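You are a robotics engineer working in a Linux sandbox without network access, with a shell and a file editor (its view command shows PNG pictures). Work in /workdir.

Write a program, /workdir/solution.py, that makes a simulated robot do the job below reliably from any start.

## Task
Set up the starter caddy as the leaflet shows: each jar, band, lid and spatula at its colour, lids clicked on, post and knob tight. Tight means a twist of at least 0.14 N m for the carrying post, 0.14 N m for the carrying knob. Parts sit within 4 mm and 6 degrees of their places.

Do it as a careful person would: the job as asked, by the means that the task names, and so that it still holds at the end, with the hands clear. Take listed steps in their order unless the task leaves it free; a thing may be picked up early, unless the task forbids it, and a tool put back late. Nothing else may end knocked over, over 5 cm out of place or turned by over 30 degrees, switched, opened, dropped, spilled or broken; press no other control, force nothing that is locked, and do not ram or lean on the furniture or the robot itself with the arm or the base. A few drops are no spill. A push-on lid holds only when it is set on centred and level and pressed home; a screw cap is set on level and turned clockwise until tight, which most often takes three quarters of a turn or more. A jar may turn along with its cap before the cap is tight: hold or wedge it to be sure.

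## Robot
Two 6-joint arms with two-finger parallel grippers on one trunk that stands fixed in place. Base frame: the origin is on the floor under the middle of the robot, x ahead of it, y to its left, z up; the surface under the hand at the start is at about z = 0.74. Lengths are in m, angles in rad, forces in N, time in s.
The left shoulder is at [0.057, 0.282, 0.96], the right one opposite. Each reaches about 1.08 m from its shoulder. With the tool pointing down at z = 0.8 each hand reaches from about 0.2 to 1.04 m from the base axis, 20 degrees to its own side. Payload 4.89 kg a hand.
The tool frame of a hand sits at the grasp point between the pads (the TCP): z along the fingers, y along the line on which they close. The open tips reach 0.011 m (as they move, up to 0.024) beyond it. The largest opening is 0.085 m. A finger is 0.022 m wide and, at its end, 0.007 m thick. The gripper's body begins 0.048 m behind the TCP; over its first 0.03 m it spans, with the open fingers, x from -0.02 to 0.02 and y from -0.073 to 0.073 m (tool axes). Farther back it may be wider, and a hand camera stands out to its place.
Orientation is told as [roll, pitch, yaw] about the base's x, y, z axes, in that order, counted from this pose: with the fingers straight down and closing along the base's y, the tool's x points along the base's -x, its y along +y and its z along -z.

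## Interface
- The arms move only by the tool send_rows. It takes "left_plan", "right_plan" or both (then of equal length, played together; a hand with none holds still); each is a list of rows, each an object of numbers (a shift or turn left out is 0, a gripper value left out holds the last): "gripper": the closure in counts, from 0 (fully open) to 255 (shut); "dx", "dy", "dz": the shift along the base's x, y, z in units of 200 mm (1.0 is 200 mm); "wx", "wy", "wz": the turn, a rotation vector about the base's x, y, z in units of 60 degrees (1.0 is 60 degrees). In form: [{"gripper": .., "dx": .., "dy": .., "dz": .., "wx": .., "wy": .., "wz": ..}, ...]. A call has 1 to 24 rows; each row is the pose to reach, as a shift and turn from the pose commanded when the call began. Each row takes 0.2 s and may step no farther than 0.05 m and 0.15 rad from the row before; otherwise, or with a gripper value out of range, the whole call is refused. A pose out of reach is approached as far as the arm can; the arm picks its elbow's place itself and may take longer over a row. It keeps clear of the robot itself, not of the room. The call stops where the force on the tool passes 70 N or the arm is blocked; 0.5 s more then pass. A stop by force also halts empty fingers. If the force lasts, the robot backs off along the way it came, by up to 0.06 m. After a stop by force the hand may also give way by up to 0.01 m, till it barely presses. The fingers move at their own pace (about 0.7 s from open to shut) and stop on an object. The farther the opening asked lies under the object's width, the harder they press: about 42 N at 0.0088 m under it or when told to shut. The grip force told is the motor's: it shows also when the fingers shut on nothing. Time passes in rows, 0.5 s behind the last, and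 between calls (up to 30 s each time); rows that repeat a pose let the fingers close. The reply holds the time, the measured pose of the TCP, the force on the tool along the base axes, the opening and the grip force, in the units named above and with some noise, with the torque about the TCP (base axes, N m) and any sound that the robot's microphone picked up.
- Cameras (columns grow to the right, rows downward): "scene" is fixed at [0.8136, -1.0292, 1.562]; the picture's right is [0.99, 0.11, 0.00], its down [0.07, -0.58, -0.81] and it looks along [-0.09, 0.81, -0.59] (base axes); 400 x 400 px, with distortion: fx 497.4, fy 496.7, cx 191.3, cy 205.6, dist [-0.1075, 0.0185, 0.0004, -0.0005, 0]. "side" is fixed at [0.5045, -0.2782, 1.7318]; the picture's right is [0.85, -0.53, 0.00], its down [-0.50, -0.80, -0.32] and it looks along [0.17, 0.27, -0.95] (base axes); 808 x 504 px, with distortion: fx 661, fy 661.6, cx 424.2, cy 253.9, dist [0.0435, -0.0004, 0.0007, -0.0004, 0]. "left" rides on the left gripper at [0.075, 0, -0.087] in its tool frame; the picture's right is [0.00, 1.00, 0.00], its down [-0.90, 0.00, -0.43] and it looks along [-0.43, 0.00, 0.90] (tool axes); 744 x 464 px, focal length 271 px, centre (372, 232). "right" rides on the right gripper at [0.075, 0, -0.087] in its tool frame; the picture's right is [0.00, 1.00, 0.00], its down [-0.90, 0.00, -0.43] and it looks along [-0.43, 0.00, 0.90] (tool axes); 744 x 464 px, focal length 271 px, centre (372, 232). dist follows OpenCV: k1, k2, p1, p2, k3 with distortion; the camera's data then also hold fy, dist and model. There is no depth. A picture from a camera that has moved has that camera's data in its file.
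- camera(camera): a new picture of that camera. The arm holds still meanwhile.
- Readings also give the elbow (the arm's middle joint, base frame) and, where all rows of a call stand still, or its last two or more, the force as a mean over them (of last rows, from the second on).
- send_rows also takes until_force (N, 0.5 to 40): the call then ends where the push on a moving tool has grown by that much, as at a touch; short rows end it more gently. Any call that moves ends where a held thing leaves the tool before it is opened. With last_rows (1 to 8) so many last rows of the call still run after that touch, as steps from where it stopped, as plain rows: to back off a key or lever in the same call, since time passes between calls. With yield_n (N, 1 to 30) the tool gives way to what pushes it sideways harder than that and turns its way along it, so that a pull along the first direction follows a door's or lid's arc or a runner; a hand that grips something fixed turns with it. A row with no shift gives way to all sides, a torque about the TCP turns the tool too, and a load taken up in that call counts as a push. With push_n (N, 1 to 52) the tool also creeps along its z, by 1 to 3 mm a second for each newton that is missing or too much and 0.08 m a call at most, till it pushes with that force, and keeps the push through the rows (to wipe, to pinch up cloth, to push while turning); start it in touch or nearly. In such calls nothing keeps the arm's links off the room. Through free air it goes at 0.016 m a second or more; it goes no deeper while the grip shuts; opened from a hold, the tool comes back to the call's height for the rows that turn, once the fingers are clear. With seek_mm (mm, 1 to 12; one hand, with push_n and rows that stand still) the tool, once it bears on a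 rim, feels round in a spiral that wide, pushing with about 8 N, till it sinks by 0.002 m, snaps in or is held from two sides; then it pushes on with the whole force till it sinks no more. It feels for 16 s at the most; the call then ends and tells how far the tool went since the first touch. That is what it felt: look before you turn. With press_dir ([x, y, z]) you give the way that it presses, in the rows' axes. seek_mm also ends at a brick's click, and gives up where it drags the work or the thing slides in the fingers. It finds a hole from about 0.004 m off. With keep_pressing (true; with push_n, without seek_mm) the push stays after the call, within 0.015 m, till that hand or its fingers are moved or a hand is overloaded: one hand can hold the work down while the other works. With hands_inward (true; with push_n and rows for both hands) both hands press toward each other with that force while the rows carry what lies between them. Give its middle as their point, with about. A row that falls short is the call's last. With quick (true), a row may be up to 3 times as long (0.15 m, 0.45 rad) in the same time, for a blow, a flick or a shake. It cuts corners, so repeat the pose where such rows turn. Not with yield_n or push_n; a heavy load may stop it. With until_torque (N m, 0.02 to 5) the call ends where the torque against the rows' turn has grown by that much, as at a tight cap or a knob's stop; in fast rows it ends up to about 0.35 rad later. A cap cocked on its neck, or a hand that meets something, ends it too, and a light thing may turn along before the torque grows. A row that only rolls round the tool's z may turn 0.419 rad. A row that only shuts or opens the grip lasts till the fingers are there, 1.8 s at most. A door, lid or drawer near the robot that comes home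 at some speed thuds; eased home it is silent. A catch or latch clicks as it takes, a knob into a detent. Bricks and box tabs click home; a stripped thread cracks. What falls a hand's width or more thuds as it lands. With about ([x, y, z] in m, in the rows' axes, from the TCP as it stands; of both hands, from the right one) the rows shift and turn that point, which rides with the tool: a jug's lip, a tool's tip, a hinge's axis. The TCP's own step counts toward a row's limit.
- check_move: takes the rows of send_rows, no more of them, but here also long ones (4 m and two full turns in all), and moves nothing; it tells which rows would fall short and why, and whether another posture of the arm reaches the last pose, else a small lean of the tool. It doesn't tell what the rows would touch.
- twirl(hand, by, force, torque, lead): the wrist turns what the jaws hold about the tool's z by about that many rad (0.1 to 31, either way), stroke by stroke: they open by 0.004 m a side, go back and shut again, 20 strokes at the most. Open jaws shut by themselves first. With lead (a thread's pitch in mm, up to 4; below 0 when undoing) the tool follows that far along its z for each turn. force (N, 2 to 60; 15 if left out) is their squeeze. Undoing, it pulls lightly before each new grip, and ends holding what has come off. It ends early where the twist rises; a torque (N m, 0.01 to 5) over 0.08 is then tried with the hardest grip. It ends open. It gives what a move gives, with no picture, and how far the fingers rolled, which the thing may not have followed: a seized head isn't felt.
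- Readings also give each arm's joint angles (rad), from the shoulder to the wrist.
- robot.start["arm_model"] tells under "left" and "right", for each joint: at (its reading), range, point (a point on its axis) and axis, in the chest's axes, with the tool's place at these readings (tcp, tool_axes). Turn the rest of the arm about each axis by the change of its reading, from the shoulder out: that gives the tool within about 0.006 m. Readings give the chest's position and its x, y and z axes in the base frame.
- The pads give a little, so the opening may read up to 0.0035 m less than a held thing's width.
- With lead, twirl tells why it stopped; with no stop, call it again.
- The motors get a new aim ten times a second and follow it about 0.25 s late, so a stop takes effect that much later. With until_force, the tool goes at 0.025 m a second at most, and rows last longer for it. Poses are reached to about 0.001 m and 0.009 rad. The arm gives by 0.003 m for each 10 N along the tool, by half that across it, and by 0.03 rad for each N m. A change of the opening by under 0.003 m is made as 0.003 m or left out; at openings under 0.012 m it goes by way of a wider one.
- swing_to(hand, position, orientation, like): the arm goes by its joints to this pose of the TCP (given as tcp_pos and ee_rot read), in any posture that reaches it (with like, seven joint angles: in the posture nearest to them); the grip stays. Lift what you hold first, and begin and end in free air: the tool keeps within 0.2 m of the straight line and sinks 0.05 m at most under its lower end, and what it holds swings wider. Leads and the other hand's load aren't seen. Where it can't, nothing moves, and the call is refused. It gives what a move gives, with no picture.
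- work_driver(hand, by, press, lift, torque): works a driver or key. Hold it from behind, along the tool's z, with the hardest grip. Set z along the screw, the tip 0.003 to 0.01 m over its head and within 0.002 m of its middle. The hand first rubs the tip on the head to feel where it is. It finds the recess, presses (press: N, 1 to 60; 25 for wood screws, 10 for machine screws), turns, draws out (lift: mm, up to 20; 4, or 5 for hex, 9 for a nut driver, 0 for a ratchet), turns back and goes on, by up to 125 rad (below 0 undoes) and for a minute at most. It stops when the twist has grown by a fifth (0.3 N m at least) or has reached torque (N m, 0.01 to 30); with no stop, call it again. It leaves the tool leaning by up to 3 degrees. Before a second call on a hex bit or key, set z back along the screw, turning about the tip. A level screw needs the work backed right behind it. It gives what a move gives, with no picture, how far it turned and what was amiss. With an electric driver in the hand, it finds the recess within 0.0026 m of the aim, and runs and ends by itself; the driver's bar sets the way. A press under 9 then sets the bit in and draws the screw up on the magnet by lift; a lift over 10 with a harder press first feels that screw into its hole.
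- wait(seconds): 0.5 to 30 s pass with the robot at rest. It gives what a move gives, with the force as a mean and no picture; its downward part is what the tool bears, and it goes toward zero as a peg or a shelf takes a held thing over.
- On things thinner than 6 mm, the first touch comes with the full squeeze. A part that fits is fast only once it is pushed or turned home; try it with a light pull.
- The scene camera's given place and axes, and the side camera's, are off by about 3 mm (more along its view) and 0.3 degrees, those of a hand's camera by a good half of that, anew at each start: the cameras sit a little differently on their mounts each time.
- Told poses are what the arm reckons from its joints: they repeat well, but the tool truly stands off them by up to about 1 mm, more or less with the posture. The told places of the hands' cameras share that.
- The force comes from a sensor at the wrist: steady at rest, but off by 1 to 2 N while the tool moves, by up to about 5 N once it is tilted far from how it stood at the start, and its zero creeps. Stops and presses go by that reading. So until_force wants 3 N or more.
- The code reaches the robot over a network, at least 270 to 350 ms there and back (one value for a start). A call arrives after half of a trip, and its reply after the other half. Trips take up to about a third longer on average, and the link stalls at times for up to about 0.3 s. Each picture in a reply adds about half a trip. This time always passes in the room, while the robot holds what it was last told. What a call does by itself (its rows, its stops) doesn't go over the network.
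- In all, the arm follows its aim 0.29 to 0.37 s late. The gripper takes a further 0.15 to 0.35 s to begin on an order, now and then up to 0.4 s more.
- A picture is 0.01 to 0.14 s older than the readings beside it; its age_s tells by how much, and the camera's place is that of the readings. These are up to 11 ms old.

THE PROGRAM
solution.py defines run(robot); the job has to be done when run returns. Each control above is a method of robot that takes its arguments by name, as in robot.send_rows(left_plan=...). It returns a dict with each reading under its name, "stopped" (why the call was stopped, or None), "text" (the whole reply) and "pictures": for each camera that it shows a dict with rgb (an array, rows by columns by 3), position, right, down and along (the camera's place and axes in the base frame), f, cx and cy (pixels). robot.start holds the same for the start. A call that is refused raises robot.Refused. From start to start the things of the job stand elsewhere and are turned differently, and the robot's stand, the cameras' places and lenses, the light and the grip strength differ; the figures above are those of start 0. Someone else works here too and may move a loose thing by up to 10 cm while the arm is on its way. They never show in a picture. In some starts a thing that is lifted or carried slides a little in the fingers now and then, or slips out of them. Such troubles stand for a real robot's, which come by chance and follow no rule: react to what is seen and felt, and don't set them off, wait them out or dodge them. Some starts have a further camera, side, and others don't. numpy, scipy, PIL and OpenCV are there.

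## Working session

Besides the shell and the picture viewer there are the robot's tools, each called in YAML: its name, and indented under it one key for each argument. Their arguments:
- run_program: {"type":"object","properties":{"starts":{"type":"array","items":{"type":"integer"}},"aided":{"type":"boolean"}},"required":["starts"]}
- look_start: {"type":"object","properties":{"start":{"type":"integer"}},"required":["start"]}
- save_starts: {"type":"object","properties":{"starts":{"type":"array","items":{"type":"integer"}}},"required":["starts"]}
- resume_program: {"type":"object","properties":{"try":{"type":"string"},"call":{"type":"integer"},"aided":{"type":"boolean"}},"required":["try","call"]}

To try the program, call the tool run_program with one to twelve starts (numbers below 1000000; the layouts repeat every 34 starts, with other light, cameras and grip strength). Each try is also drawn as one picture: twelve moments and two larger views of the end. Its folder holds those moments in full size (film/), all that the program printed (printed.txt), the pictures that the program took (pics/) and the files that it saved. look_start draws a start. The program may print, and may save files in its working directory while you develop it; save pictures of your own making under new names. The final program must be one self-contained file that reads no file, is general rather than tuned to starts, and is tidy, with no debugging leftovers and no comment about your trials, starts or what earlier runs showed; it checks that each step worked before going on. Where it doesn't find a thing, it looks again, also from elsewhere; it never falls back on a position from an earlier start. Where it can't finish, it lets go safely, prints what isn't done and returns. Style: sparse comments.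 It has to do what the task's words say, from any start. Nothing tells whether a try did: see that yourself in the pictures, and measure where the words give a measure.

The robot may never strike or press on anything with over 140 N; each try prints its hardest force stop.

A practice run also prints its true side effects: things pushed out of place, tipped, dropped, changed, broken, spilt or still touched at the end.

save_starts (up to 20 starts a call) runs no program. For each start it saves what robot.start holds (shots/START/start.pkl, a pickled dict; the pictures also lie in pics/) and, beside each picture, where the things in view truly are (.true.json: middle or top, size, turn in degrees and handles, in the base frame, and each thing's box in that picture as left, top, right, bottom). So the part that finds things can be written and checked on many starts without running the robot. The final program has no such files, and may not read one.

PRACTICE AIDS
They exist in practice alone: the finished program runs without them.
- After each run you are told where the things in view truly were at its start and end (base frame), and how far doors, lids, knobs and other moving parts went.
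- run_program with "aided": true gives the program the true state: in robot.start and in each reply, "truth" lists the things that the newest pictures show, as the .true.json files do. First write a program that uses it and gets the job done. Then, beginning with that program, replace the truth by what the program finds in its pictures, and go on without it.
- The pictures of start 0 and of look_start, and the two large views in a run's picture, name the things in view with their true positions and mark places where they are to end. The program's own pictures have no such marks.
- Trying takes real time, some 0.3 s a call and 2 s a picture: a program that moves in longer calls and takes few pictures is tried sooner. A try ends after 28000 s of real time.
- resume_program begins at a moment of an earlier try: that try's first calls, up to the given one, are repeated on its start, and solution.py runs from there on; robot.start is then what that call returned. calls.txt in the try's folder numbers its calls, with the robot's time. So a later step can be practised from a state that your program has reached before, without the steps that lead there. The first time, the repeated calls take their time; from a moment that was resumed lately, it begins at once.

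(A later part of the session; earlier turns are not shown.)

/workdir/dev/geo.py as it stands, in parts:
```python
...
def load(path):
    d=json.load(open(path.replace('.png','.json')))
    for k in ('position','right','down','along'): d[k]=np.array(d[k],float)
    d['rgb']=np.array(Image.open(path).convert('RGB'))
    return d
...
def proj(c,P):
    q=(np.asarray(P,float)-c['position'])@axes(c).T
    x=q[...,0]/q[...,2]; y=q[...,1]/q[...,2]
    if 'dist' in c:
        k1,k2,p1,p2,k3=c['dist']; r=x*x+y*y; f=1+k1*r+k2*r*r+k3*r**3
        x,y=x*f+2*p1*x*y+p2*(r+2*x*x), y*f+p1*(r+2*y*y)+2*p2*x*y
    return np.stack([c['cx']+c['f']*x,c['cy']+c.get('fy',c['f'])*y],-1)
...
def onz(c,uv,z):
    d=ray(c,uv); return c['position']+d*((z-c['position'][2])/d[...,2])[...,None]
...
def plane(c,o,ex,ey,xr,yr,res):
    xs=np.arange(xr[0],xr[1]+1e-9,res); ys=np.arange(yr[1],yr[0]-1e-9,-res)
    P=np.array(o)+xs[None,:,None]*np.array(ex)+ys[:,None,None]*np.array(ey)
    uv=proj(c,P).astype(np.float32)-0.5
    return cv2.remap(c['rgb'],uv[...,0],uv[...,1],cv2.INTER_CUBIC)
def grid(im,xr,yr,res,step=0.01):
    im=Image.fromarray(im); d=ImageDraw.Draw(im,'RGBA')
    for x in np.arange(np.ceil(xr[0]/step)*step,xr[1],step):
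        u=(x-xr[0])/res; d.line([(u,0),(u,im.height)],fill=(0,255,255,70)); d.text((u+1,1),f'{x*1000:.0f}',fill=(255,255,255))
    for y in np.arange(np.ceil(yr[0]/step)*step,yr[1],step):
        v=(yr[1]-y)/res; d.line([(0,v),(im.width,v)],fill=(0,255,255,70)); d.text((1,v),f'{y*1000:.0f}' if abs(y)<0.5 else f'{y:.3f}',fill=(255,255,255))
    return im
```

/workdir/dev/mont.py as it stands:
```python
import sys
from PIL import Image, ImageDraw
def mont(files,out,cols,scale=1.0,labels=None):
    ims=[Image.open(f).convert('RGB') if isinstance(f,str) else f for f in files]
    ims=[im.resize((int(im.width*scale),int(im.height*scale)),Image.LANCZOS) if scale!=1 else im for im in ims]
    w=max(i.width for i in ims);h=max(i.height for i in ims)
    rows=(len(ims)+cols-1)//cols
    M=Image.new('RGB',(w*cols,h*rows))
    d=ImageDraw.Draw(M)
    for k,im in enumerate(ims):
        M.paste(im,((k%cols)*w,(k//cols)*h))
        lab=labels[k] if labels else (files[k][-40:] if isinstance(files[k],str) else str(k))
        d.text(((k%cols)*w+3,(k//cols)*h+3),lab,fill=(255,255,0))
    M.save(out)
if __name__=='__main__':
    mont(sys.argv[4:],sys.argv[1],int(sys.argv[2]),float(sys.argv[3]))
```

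run_program:
  starts: [12]
  aided: true

```text
start 12: the program ran to its end; ended at 184 s after 49 calls; force stops 0; side effects: none; picture: runs/005_start12/film.png
truly, at the start (base frame, m): caddy base middle [0.708, 0.031, 0.76], turned -160.0 degrees; rye starter jar middle [0.6, 0.228, 0.779], turned -136.0 degrees; level band middle [0.711, -0.148, 0.746], turned -95.0 degrees; jar spatula middle [0.73, -0.264, 0.812], turned -91.0 degrees; wheat starter jar middle [0.9, 0.221, 0.779], turned 7.0 degrees; level band middle [0.608, -0.154, 0.746], turned -97.0 degrees; jar spatula middle [0.856, -0.267, 0.812], turned -91.0 degrees; spelt starter jar middle [0.707, 0.225, 0.779], turned -79.0 degrees; level band middle [0.92, -0.142, 0.746], turned -121.0 degrees; jar spatula middle [0.646, -0.263, 0.812], turned -91.0 degrees; barley starter jar middle [0.815, 0.218, 0.779], turned -84.0 degrees; level band middle [0.805, -0.16, 0.746], turned -74.0 degrees; jar spatula middle [0.772, -0.265, 0.812], turned -91.0 degrees; long thermometer middle [0.814, -0.264, 0.801], turned -91.0 degrees; marker pen middle [0.688, -0.263, 0.81], turned -91.0 degrees; jar lid middle [0.943, 0.306, 0.748], turned 172.0 degrees
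truly, at the end (base frame, m): caddy base middle [0.709, 0.025, 0.76], turned -161.0 degrees; rye starter jar middle [0.6, 0.228, 0.779], turned -136.0 degrees; level band middle [0.711, -0.148, 0.746], turned -95.0 degrees; jar spatula middle [0.73, -0.264, 0.812], turned -91.0 degrees; wheat starter jar middle [0.9, 0.221, 0.779], turned 7.0 degrees; level band middle [0.608, -0.154, 0.746], turned -97.0 degrees; jar spatula middle [0.856, -0.267, 0.812], turned -91.0 degrees; spelt starter jar middle [0.707, 0.225, 0.779], turned -79.0 degrees; level band middle [0.92, -0.142, 0.746], turned -121.0 degrees; jar spatula middle [0.646, -0.263, 0.812], turned -91.0 degrees; barley starter jar middle [0.815, 0.218, 0.779], turned -84.0 degrees; level band middle [0.805, -0.16, 0.746], turned -74.0 degrees; jar spatula middle [0.772, -0.265, 0.812], turned -91.0 degrees; long thermometer middle [0.814, -0.264, 0.801], turned -91.0 degrees; marker pen middle [0.688, -0.263, 0.81], turned -91.0 degrees; jar lid middle [0.943, 0.306, 0.748], turned 172.0 degrees
commanded pose now lies on the row's line, as far along as the tool got
touch t 52.3 [0.7077, 0.031, 0.8856] [0.0, 0.002, -0.017] F [-0.2, 0.3, 0.5] T [-0.07, 0.01, 0.01] w 0.0219 25.7 stop stopped in row 9 (right hand): the force on the tool changed by as much as was asked; the commanded pose now lies on the row's line, as far along as the tool got
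    ["stopped in row 9 (right hand): the force on the tool changed by as much as was asked; the commanded pose now lies on the row's line, as far along as the tool got"]
seek t 70.3 [0.7084, 0.0246, 0.8843] [0.007, -0.01, -0.021] F [-1.3, 4.0, 8.8] T [0.08, -0.09, 0.01] w 0.0219 25.6 stop None
    ['the right tool went since the first touch: [0.0006, -0.0065, -0.0011]']
turn t 73.1 [0.7084, 0.0248, 0.8842] [0.005, -0.007, -0.536] F [0.2, 3.7, 5.6] T [-0.09, 0.01, 0.02] w 0.0219 25.9 stop None
turn t 75.5 [0.7085, 0.025, 0.8841] [0.005, -0.005, -1.058] F [2.0, 6.7, 5.4] T [-0.11, 0.07, 0.03] w 0.0219 25.9 stop None
turn t 77.8 [0.7088, 0.0251, 0.884] [0.005, -0.002, -1.585] F [1.6, 6.3, 4.8] T [0.09, 0.02, 0.02] w 0.0219 26.4 stop None
turn t 80.0 [0.7092, 0.0251, 0.884] [0.005, -0.002, -2.106] F [0.2, 6.0, 4.6] T [0.09, -0.09, 0.02] w 0.0219 25.9 stop None
turn t 82.3 [0.7094, 0.0248, 0.8838] [0.002, 0.002, -2.627] F [1.0, 5.7, 4.7] T [-0.03, -0.02, 0.03] w 0.0219 25.6 stop None
turn t 83.4 [0.7096, 0.0248, 0.8838] [0.0, -0.002, -2.634] F [-1.8, 7.9, 6.3] T [0.05, -0.14, 0.01] w 0.0219 25.7 stop None
    ['right hand out of reach, approached as far as the arm can: row 1 (row 1: joint 6 at its end (1 is at the shoulder); short by 0.0 m and 0.087 rad)']
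twirl t 132.9 [0.7093, 0.0244, 0.8817] [-0.01, 0.009, -2.061] F [-0.6, 0.3, -0.2] T [-0.03, -0.09, 0.01] w 0.0328 0.0 stop None
    ['fingers rolled: 12.008', 'strokes: 5']
[('caddy base', [0.709, 0.025, 0.76], -161.0)]
twirl t 167.7 [0.7082, 0.0246, 0.8811] [0.004, 0.004, 0.777] F [-0.3, 0.5, 0.0] T [-0.05, -0.04, 0.0] w 0.0328 0.0 stop the twist at the wrist rose to the torque asked for
    ['fingers rolled: 4.189', 'strokes: 4', 'stopped: the twist at the wrist rose to the torque asked for']
[('caddy base', [0.709, 0.025, 0.76], -161.0)]
twirl t 181.1 [0.7079, 0.0246, 0.8813] [0.002, 0.004, 0.543] F [-0.5, 0.8, -0.1] T [-0.09, -0.07, 0.01] w 0.0325 0.0 stop the twist at the wrist rose to the torque asked for
    ['fingers rolled: 0.017', 'strokes: 2', 'stopped: the twist at the wrist rose to the torque asked for']
[('caddy base', [0.709, 0.025, 0.76], -161.0)]
```

```bash
cd /workdir; head -c 3500 runs/005_start12/printed.txt; python3 -c "
from PIL import Image
import sys,glob
sys.path.insert(0,'dev')
from mont import mont
fs=sorted(glob.glob('runs/005_start12/pics/*_right.png'))[1:]
print(fs)
mont([fs[i] for i in (0,2,3,4,5,6,8,10)],'/tmp/a.png',2,1)
"
```

```text
0 0.0852 0.0 3.5
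17 0.0792 0.0 5.1
34 0.074 0.0 6.8
51 0.068 0.0 8.6
68 0.0621 0.0 10.3
85 0.0571 0.0 12.0
102 0.0512 0.1 13.5
119 0.0452 0.1 15.2
136 0.0399 0.1 16.9
153 0.034 0.1 18.6
170 0.0281 0.0 20.1
187 0.0231 0.1 21.8
204 0.0172 0.1 23.6
221 0.0109 0.1 25.3
238 0.006 0.0 27.0
255 0.0 20.4 28.7
[('caddy base', [0.708, 0.031, 0.76], [0.24, 0.176, 0.04]), ('rye starter jar', [0.6, 0.228, 0.779], [0.053, 0.053, 0.078]), ('level band', [0.711, -0.148, 0.746], [0.058, 0.058, 0.012]), ('jar spatula', [0.73, -0.264, 0.812], [0.022, 0.011, 0.132]), ('wheat starter jar', [0.9, 0.221, 0.779], [0.053, 0.053, 0.078]), ('level band', [0.608, -0.154, 0.746], [0.058, 0.058, 0.012]), ('jar spatula', [0.856, -0.267, 0.812], [0.022, 0.011, 0.132]), ('spelt starter jar', [0.707, 0.225, 0.779], [0.053, 0.053, 0.078]), ('level band', [0.92, -0.142, 0.746], [0.058, 0.058, 0.012]), ('jar spatula', [0.646, -0.263, 0.812], [0.022, 0.011, 0.132]), ('barley starter jar', [0.815, 0.218, 0.779], [0.053, 0.053, 0.078]), ('level band', [0.805, -0.16, 0.746], [0.058, 0.058, 0.012]), ('jar spatula', [0.772, -0.265, 0.812], [0.022, 0.011, 0.132]), ('long thermometer', [0.814, -0.264, 0.801], [0.036, 0.036, 0.11]), ('marker pen', [0.688, -0.263, 0.81], [0.014, 0.014, 0.128]), ('jar lid', [0.943, 0.306, 0.748], [0.055, 0.055, 0.016])]
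[('caddy base', [0.708, 0.031, 0.76], [0.24, 0.176, 0.04]), ('rye starter jar', [0.6, 0.228, 0.779], [0.053, 0.053, 0.078]), ('level band', [0.711, -0.148, 0.746], [0.058, 0.058, 0.012]), ('jar spatula', [0.73, -0.264, 0.812], [0.022, 0.011, 0.132]), ('wheat starter jar', [0.9, 0.221, 0.779], [0.053, 0.053, 0.078]), ('level band', [0.608, -0.154, 0.746], [0.058, 0.058, 0.012]), ('jar spatula', [0.856, -0.267, 0.812], [0.022, 0.011, 0.132]), ('spelt starter jar', [0.707, 0.225, 0.779], [0.053, 0.053, 0.078]), ('level band', [0.92, -0.142, 0.746], [0.058, 0.058, 0.012]), ('jar spatula', [0.646, -0.263, 0.812], [0.022, 0.011, 0.132]), ('barley starter jar', [0.815, 0.218, 0.779], [0.053, 0.053, 0.078]), ('level band', [0.805, -0.16, 0.746], [0.058, 0.058, 0.012]), ('jar spatula', [0.772, -0.265, 0.812], [0.022, 0.011, 0.132]), ('long thermometer', [0.814, -0.264, 0.801], [0.036, 0.036, 0.11]), ('marker pen', [0.688, -0.263, 0.81], [0.014, 0.014, 0.128]), ('jar lid', [0.943, 0.306, 0.748], [0.055, 0.055, 0.016])]
at post t 39.1 [0.9038, -0.2665, 0.8597] [0.004, -0.003, -0.017] F [-0.2, 0.4, -0.6] T [-0.04, -0.02, 0.0] w 0.0449 0.0 stop None
grip t 41.1 [0.9038, -0.2665, 0.8598] [0.004, -0.003, -0.017] F [-0.2, 0.2, -0.4] T [-0.06, -0.02, 0.0] w 0.0219 25.4 stop None
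lift t 43.7 [0.9034, -0.2665, 0.9103] [0.004, -0.003, -0.017] F [-0.5, 0.6, -0.6] T [-0.08, -0.07, -0.03] w 0.0219 26.3 stop None
 t 47.8 [0.708, 0.0313, 0.93] [-0.002, 0.002, -0.017] F [0.1, 0.3, -0.8] T [-0.05, 0.01, 0.0] w 0.0219 25.9 stop None
over t 49.2 [0.7082, 0.0316, 0.8996] [-0.002, 0.002, -0.017] F [-0.3, 0.3, -0.3] T [-0.04, -0.03, 0.01] w 0.0219 25.8 stop None
[('caddy base', [0.708, 0.031, 0.76], [0.24, 0.176, 0.04]), ('rye starter jar', [0.6, 0.228, 0.779], [0.053, 0.053, 0.078]), ('level band', [0.711, -0.148, 0.746], [0.058, 0.058, 0.012]), ('jar spatula', [0.73, -0.264, 0.812], [0.022, 0.011, 0.132]), ('wheat starter jar', [0.9, 0.221, 0.779], [0.053, 0.053, 0.078]), ('level band', [0.608, -0.154, 0.746], [0.058, 0.058, 0.012]), ('jar spatula', [0.856, -0.267, 0.812], [0.022, 0.011, 0.132]), ('spelt starter jar', [0.707, 0.225, 0.779], [0.053, 0.053, 0.078]),['runs/005_start12/pics/023_right.png', 'runs/005_start12/pics/026_right.png', 'runs/005_start12/pics/029_right.png', 'runs/005_start12/pics/034_right.png', 'runs/005_start12/pics/039_right.png', 'runs/005_start12/pics/042_right.png', 'runs/005_start12/pics/045_right.png', 'runs/005_start12/pics/056_right.png', 'runs/005_start12/pics/059_right.png', 'runs/005_start12/pics/062_right.png', 'runs/005_start12/pics/064_right.png']
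```

View /tmp/a.png

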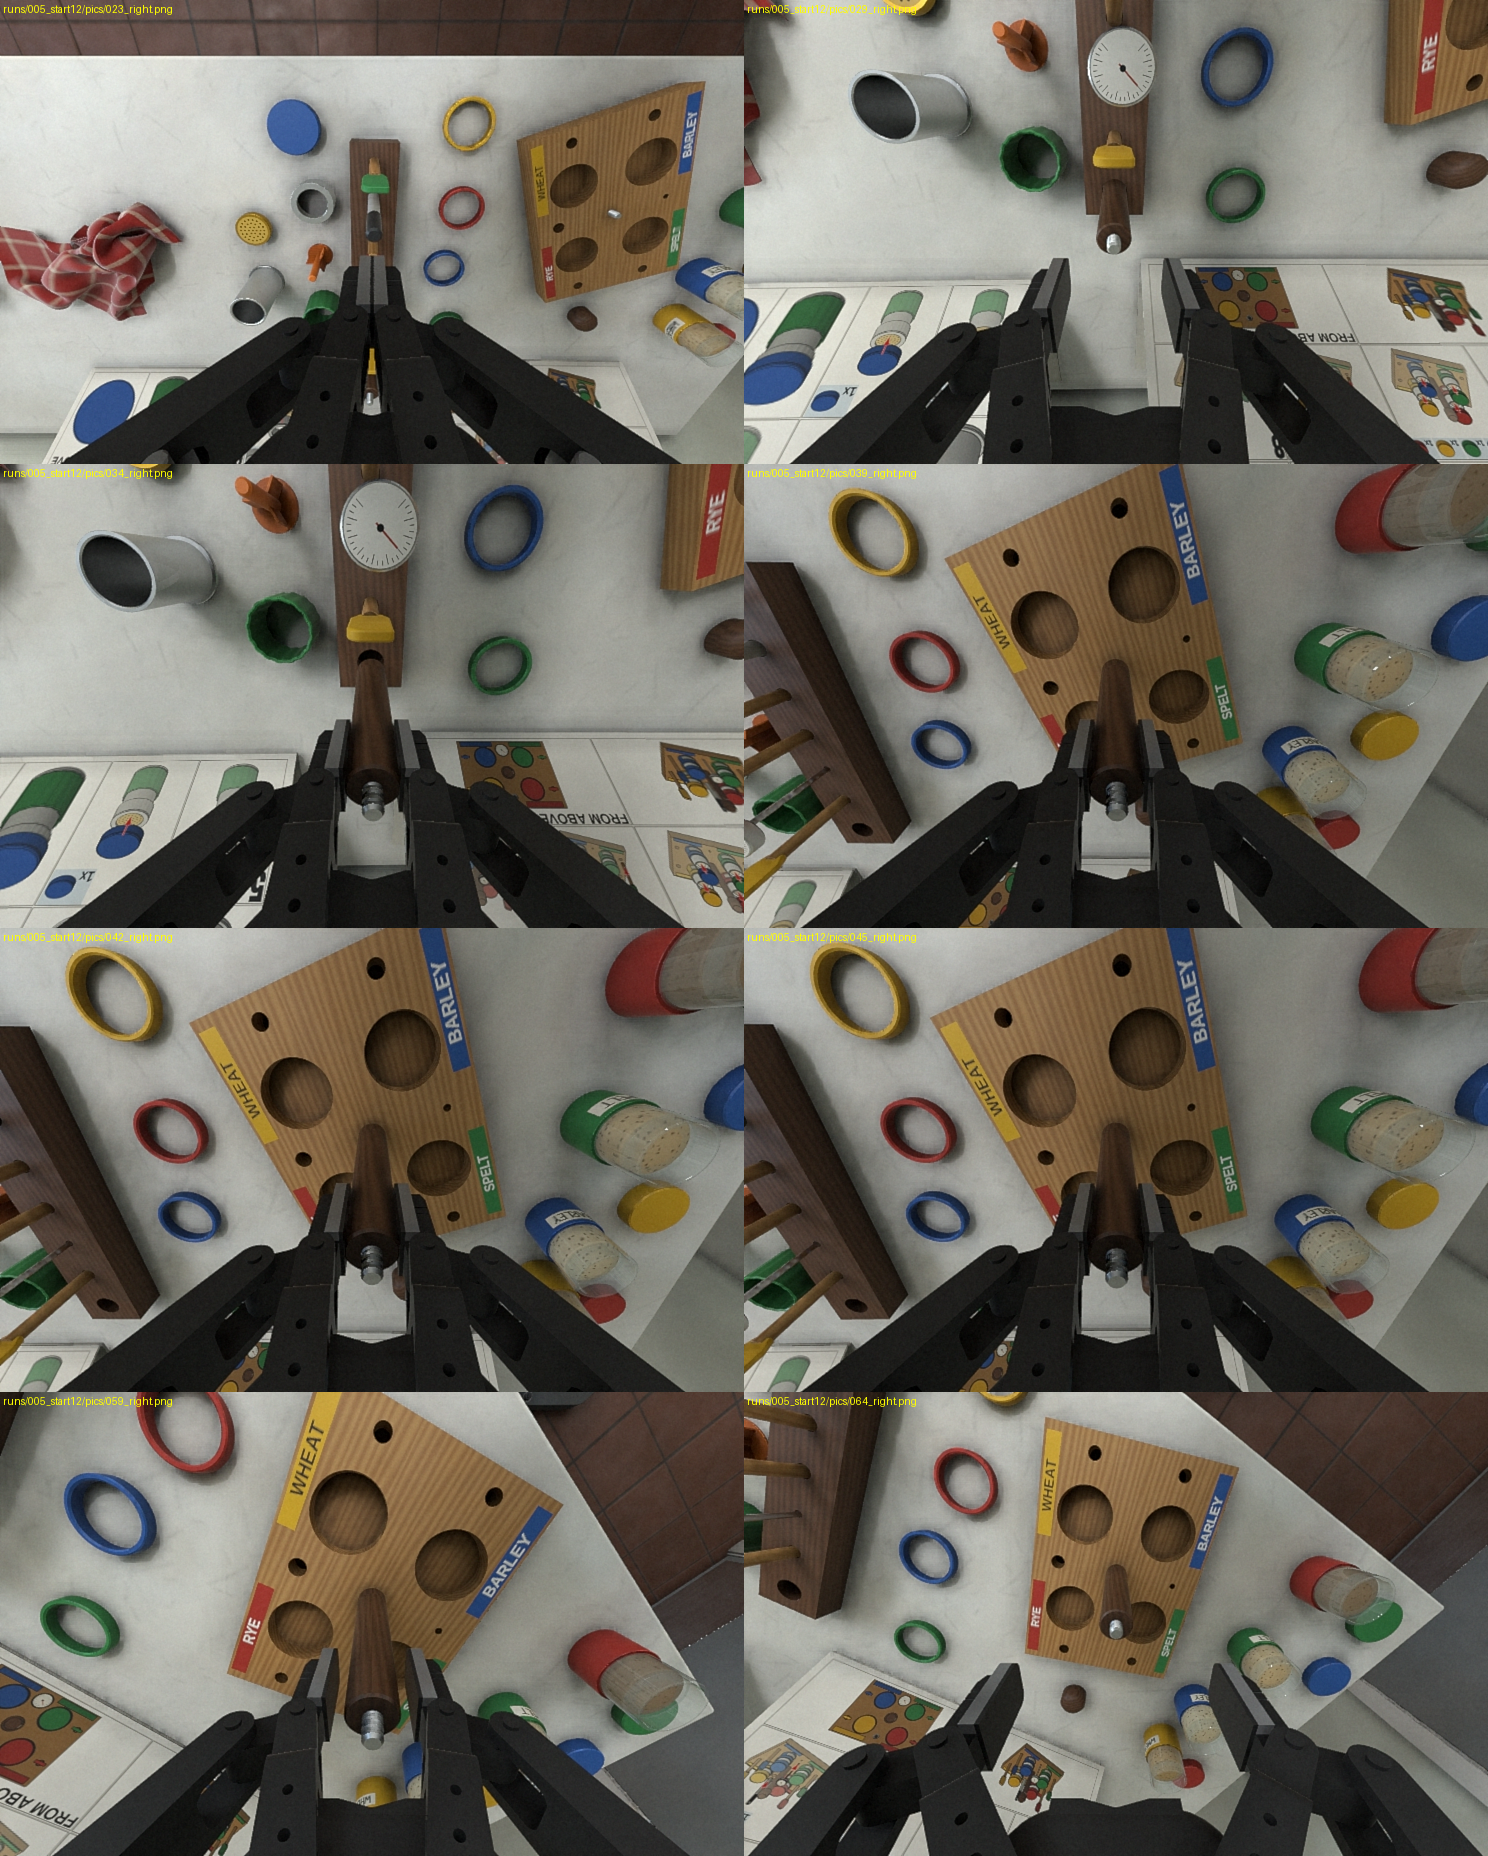

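```bash
cd /workdir
python3 -c "
import sys; sys.path.insert(0,'dev')
from geo import *
from mont import mont
c=load('shots/0/pics/000_side.png')
T=lambda p: np.round([0.7071*((p[0]-0.661)-(p[1]-0.011)),0.7071*((p[0]-0.661)+(p[1]-0.011)),p[2]],4)
print('floor corner',T(onz(c,(140,131),0)),T(onz(c,(75,282),0)))
print('table fl',T(onz(c,(145.5,355),0.74)),'bl',T(onz(c,(276,2),0.74)),'back',T(onz(c,(700,63),0.74)))
ims=[];labs=[]
for i in [0,1,3,6,12,14,15,17,18,24,27,29]:
    c=load(f'shots/{i}/pics/000_side.png')
    xr=(-0.8,0.7); yr=(0,1.4); res=0.003
    im=grid(plane(c,[0,0,0.74],[0,-1,0],[1,0,0],xr,yr,res),xr,yr,res,0.2)
    ims.append(im); labs.append('      '+str(i))
mont(ims,'/tmp/a.png',4,labels=labs)
"
```

```text
floor corner [-0.9346  0.4432  0.    ] [-0.9382 -0.0292  0.    ]
table fl [-0.352  -0.2345  0.74  ] bl [-0.3509  0.422   0.74  ] back [0.4062 0.4638 0.74  ]
```

View /tmp/a.png

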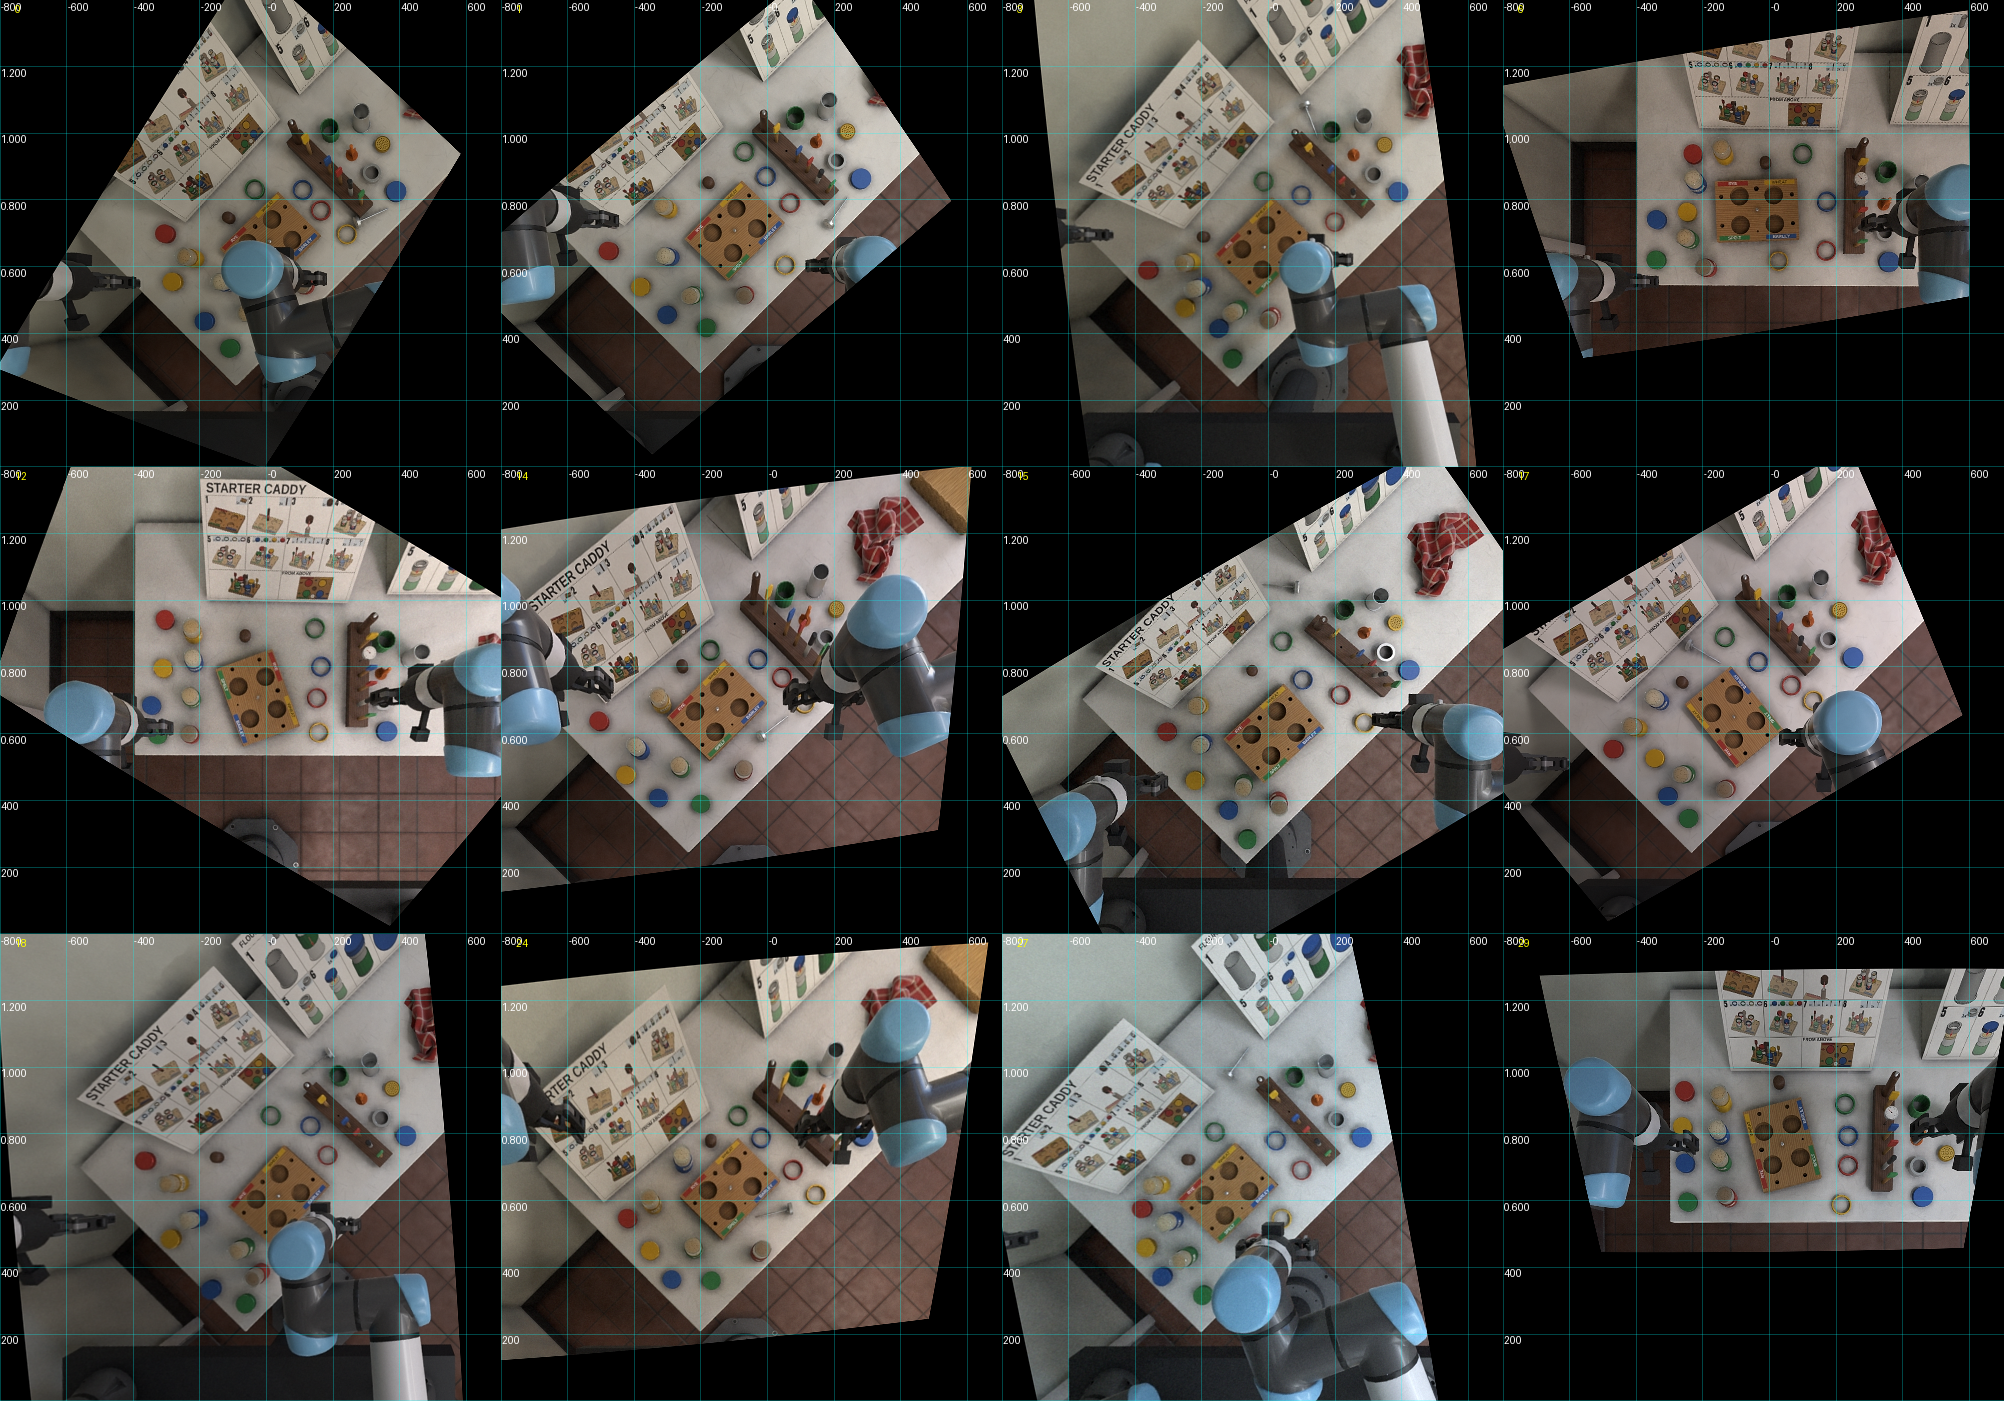

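```bash
cd /workdir; python3 -c "
import sys,pickle; sys.path.insert(0,'dev')
from geo import *
from mont import mont
L=[]
for i in range(34):
    s=pickle.load(open(f'shots/{i}/start.pkl','rb'))
    for h in ('left','right'):
        p=np.array(s[h+'_tcp_pos'])
        for cam in ('scene','side'):
            c=s['pictures'][cam]; m=p+[0,0,0.09]
            d=m-c['position']; r=np.linalg.norm(d); d/=r
            uv=proj(c,[p+[0,0,0.2],p-[0,0,0.03]]); H,W=c['rgb'].shape[:2]
            if (uv>15).all() and (uv[:,0]<W-40).all(): L.append((i,h,cam,d,r/c['f'],p))
ims=[];labs=[]
for ax,ex in ((1,[1,0,0]),(0,[0,1,0])):
    for i,h,cam,d,r,p in sorted(L,key=lambda l:-abs(l[3][ax])+l[4]*100)[:3]:
        c=load(f'shots/{i}/pics/000_{cam}.png')
        xr=(-0.13,0.13); yr=(-0.04,0.3); res=0.0005
        ims.append(grid(plane(c,p,ex,[0,0,1],xr,yr,res),xr,yr,res,0.02)); labs.append(f'\n{i} {h} {cam} {d.round(2)}')
mont(ims,'/tmp/a.png',3,labels=labs)
"
```

```text
(no output)
```

View /tmp/a.png

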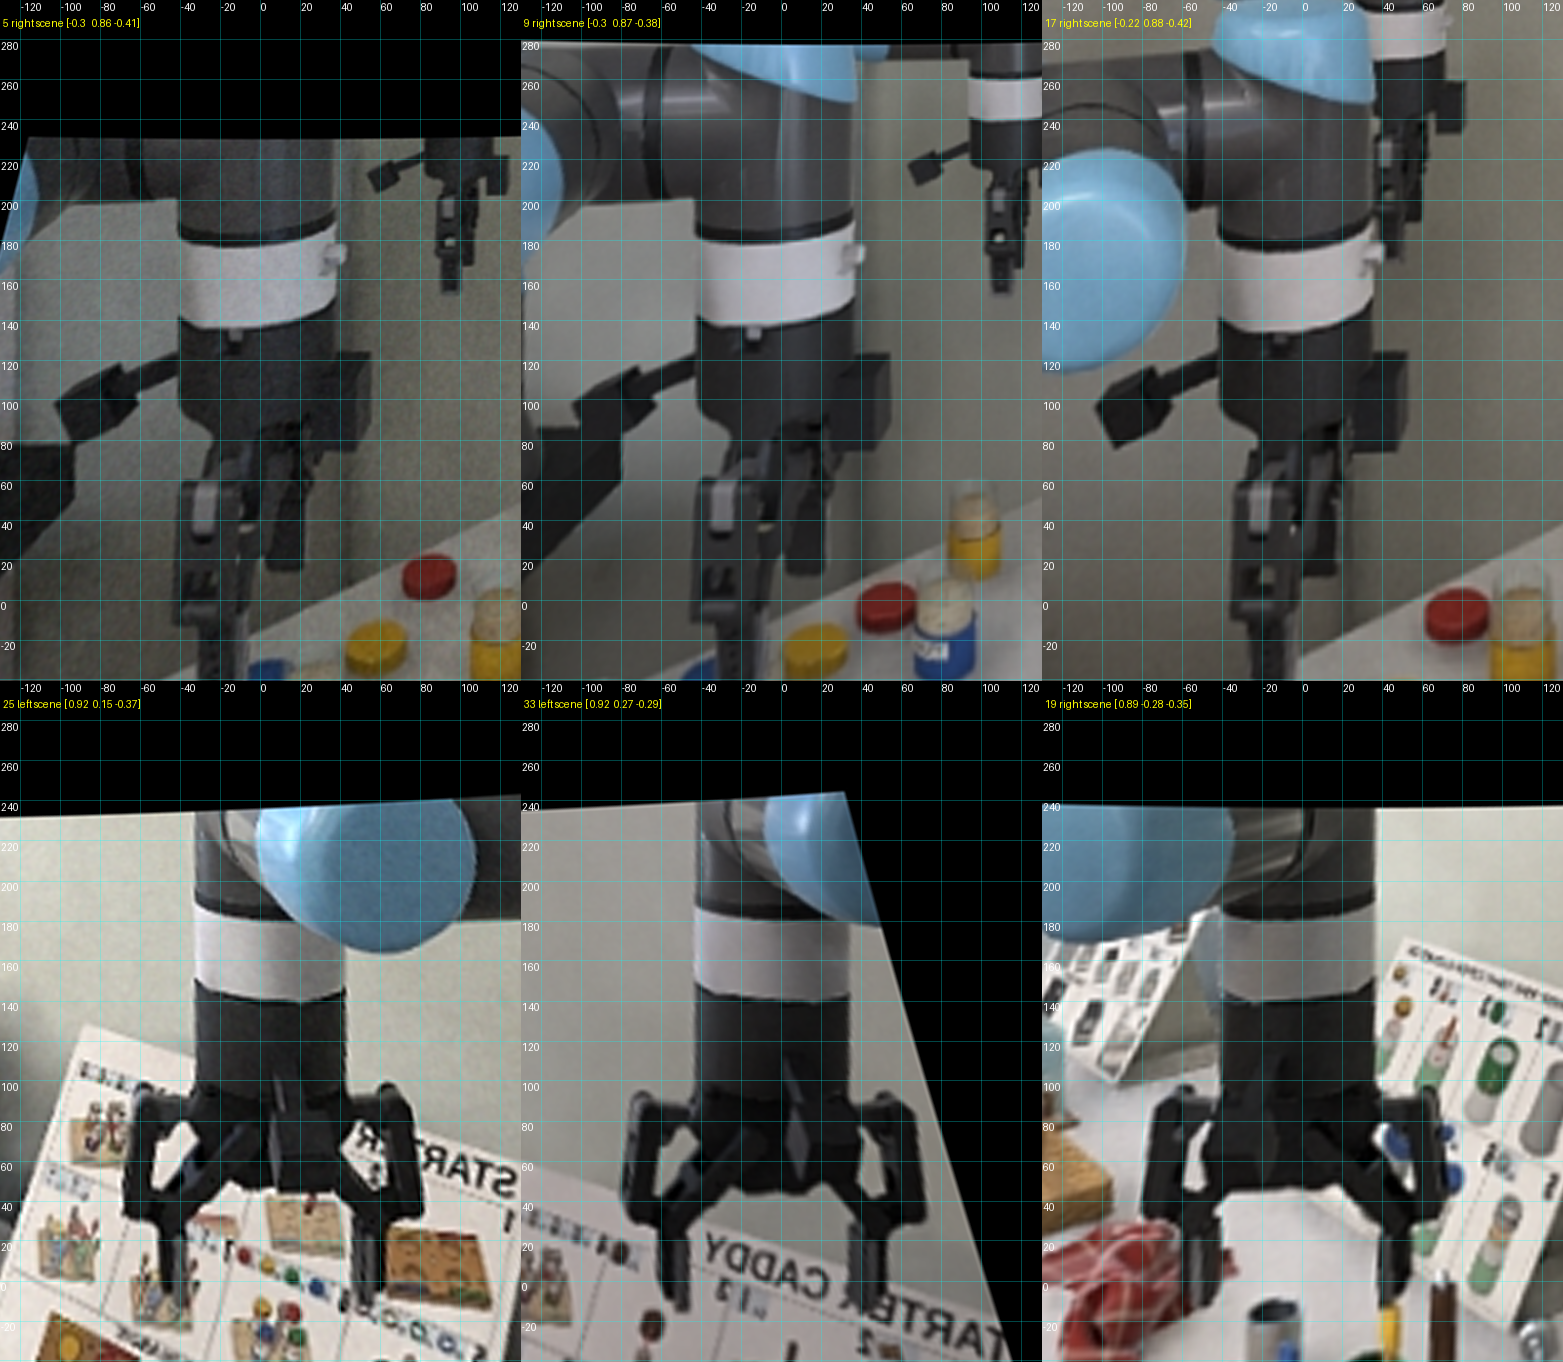

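```bash
cd /workdir
cat > dev/lib1.py <<'EOF'
import math, time, pickle
import numpy as np
from scipy.spatial.transform import Rotation as Rot
R0=np.diag([-1.,1.,-1.])
def rot_of(rpy): return Rot.from_euler('xyz',rpy).as_matrix()@R0
def Rz(a): return Rot.from_euler('z',a).as_matrix()
def Ry(a): return Rot.from_euler('y',a).as_matrix()
def down(yaw,pitch=0.): return Rz(yaw)@Ry(pitch)@R0
D=math.radians
class Arm:
    def __init__(s,robot,name):
        s.robot=robot; s.n=name; s.r=robot.start
    @property
    def p(s): return np.array(s.r[s.n+'_tcp_pos'])
    @property
    def R(s): return rot_of(s.r[s.n+'_ee_rot'])
    @property
    def w(s): return s.r[s.n+'_gripper_width']
    def rows(s,rows,**kw):
        s.r=s.robot.send_rows(**{s.n+'_plan':rows},**kw)
        extra=[l for l in s.r['text'].split('\n') if not l.startswith(('time','left_','right_','chest','left joints','right joints'))]
        if extra: print('   !',s.r['time'],s.n,extra)
        return s.r
    def grip(s,w): return s.rows([{'gripper':int(np.clip(round(255*(1-w/0.0855)),0,255))}])
    def move(s,p=None,R=None,step=0.045,hold=0,**kw):
        p=s.p if p is None else np.array(p,float); R=s.R if R is None else R
        while True:
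            d=p-s.p; w=Rot.from_matrix(R@s.R.T).as_rotvec()
            n=max(1,math.ceil(np.linalg.norm(d)/step),math.ceil(np.linalg.norm(w)/0.14))
            m=min(n,24-hold)
            rows=[]
            for k in list(range(1,m+1))+[m]*hold:
                a=d*k/n/0.2; b=w*k/n/D(60)
                rows.append({k:float(v) for k,v in dict(dx=a[0],dy=a[1],dz=a[2],wx=b[0],wy=b[1],wz=b[2]).items()})
            r=s.rows(rows,**kw)
            if r['stopped'] or m==n: return r
    def err(s,p,R): return (np.round((s.p-p)*1000,1).tolist(),np.round(Rot.from_matrix(s.R@R.T).as_rotvec()*1000).tolist())
    def pic(s,tag):
        r=s.robot.camera(camera=s.n); s.r=r
        LOG.append((tag,{k:v for k,v in r.items() if k!='pictures'},{k:v for k,v in r['pictures'][s.n].items() if k!='rgb'}))
        return r
LOG=[]
def find(r,name): return [t for t in r['truth'] if name in t['name']]
EOF
cat dev/lib1.py > solution.py; cat >> solution.py <<'EOF'
def run(robot):
    try: go(robot)
    finally: pickle.dump(LOG,open('log.pkl','wb'))
def go(robot):
    L=Arm(robot,'left'); A=Arm(robot,'right')
    park={'left':([0.42,0.42,1.1],down(0)),'right':([0.42,-0.45,1.1],down(0))}
    A.move(*park['right'])
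    bc=np.array(find(robot.start,'caddy base')[0]['centre'][:2])
    for H,sg in ((L,1),(A,-1)):
        for p,yaw,pit in ([((0.48,0.25,1.1),0,0),((0.70,0.28,1.1),0,0),((0.76,0.08,1.1),-15,-15)] if sg>0 else [((0.48,-0.12,1.1),0,0),((0.70,-0.25,1.1),0,0),((0.80,-0.12,1.1),15,-15)]):
            H.move(p,down(D(yaw),D(pit))); H.pic('survey')
        phi=math.atan2(bc[1]-0.42*sg,bc[0]-0.06)
        H.move([*bc,1.0],down(phi))
        for yaw,z in ((-120,0.96),(-40,0.9),(40,0.96),(120,0.9)):
            p,R=np.array([*bc,z]),down(phi+D(yaw))
            H.move([*bc,0.96],R); H.move(p,R); e=[H.err(p,R)]
            if yaw==40:
                for k in range(3): H.move(p,R); e.append(H.err(p,R))
                print(H.n,e)
            H.pic('calib')
        H.move([*bc,1.0],down(phi))
        r=H.pic('top')
        things=[t for t in r['truth'] if ('starter' in t['name'] and sg>0) or ('band' in t['name'] and sg<0)]
        for t in things:
            c=np.array(t['centre'])
            if np.hypot(c[0]-0.06,c[1]-0.42*sg)>0.88: continue
            H.move([c[0],c[1],0.95]); r=H.pic('pre')
            same=find(r,t['name']); c=np.array(min(same,key=lambda u:np.linalg.norm(np.array(u['centre'])-c))['centre'])
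            others=[np.array(u['centre'])-c for u in r['truth'] if np.linalg.norm(np.array(u['centre'])-c)>0.001]
            def cost(y):
                R=down(y); pts=[R@np.array(v) for v in ((0,0.055,0),(0,-0.055,0),(0.085,0,0))]
                return -min(np.linalg.norm((q-o)[:2]) for q in pts for o in others)
            y=min(phi+np.radians(np.arange(-90,91,10)),key=cost)
            jar='starter' in t['name']; z=0.815 if jar else 0.7635
            H.move([c[0],c[1],0.95],down(y)); H.grip(0.07)
            H.move([c[0],c[1],z+0.05],down(y)); H.pic('near'); H.move([c[0],c[1],z],down(y),until_force=8)
            H.grip(0.038 if jar else 0.055); print(t['name'],'grip',H.w,H.r[H.n+'_gripper_force'])
            H.pic('held0')
            r=H.move([c[0],c[1],0.95],down(y),step=0.025)
            if not r['stopped']: r=H.move([bc[0],bc[1],0.95],down(y),step=0.03)
            if not r['stopped']: r=H.move([c[0],c[1],0.95],down(y),step=0.03)
            r2=H.pic('held1'); u=min(find(r2,t['name']) or [t],key=lambda u:np.linalg.norm(np.array(u['centre'])-H.p))
            print('   rel',np.round((np.array(u['centre'])-H.p)*1000,1),'expected',round((c[2]-z)*1000,1),'tilt',u['tilt'],'w',H.w,H.r[H.n+'_gripper_force'])
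            if not r['stopped']:
                H.move([c[0],c[1],z+0.015],down(y),step=0.025); H.move([c[0],c[1],z],down(y),until_force=5)
            H.grip(0.07); H.move(H.p*[1,1,0]+[0,0,0.95]); H.grip(0.085)
        H.move([*bc,1.05],down(phi))
        H.move(*park[H.n])
EOF
```

```text
(no output)
```

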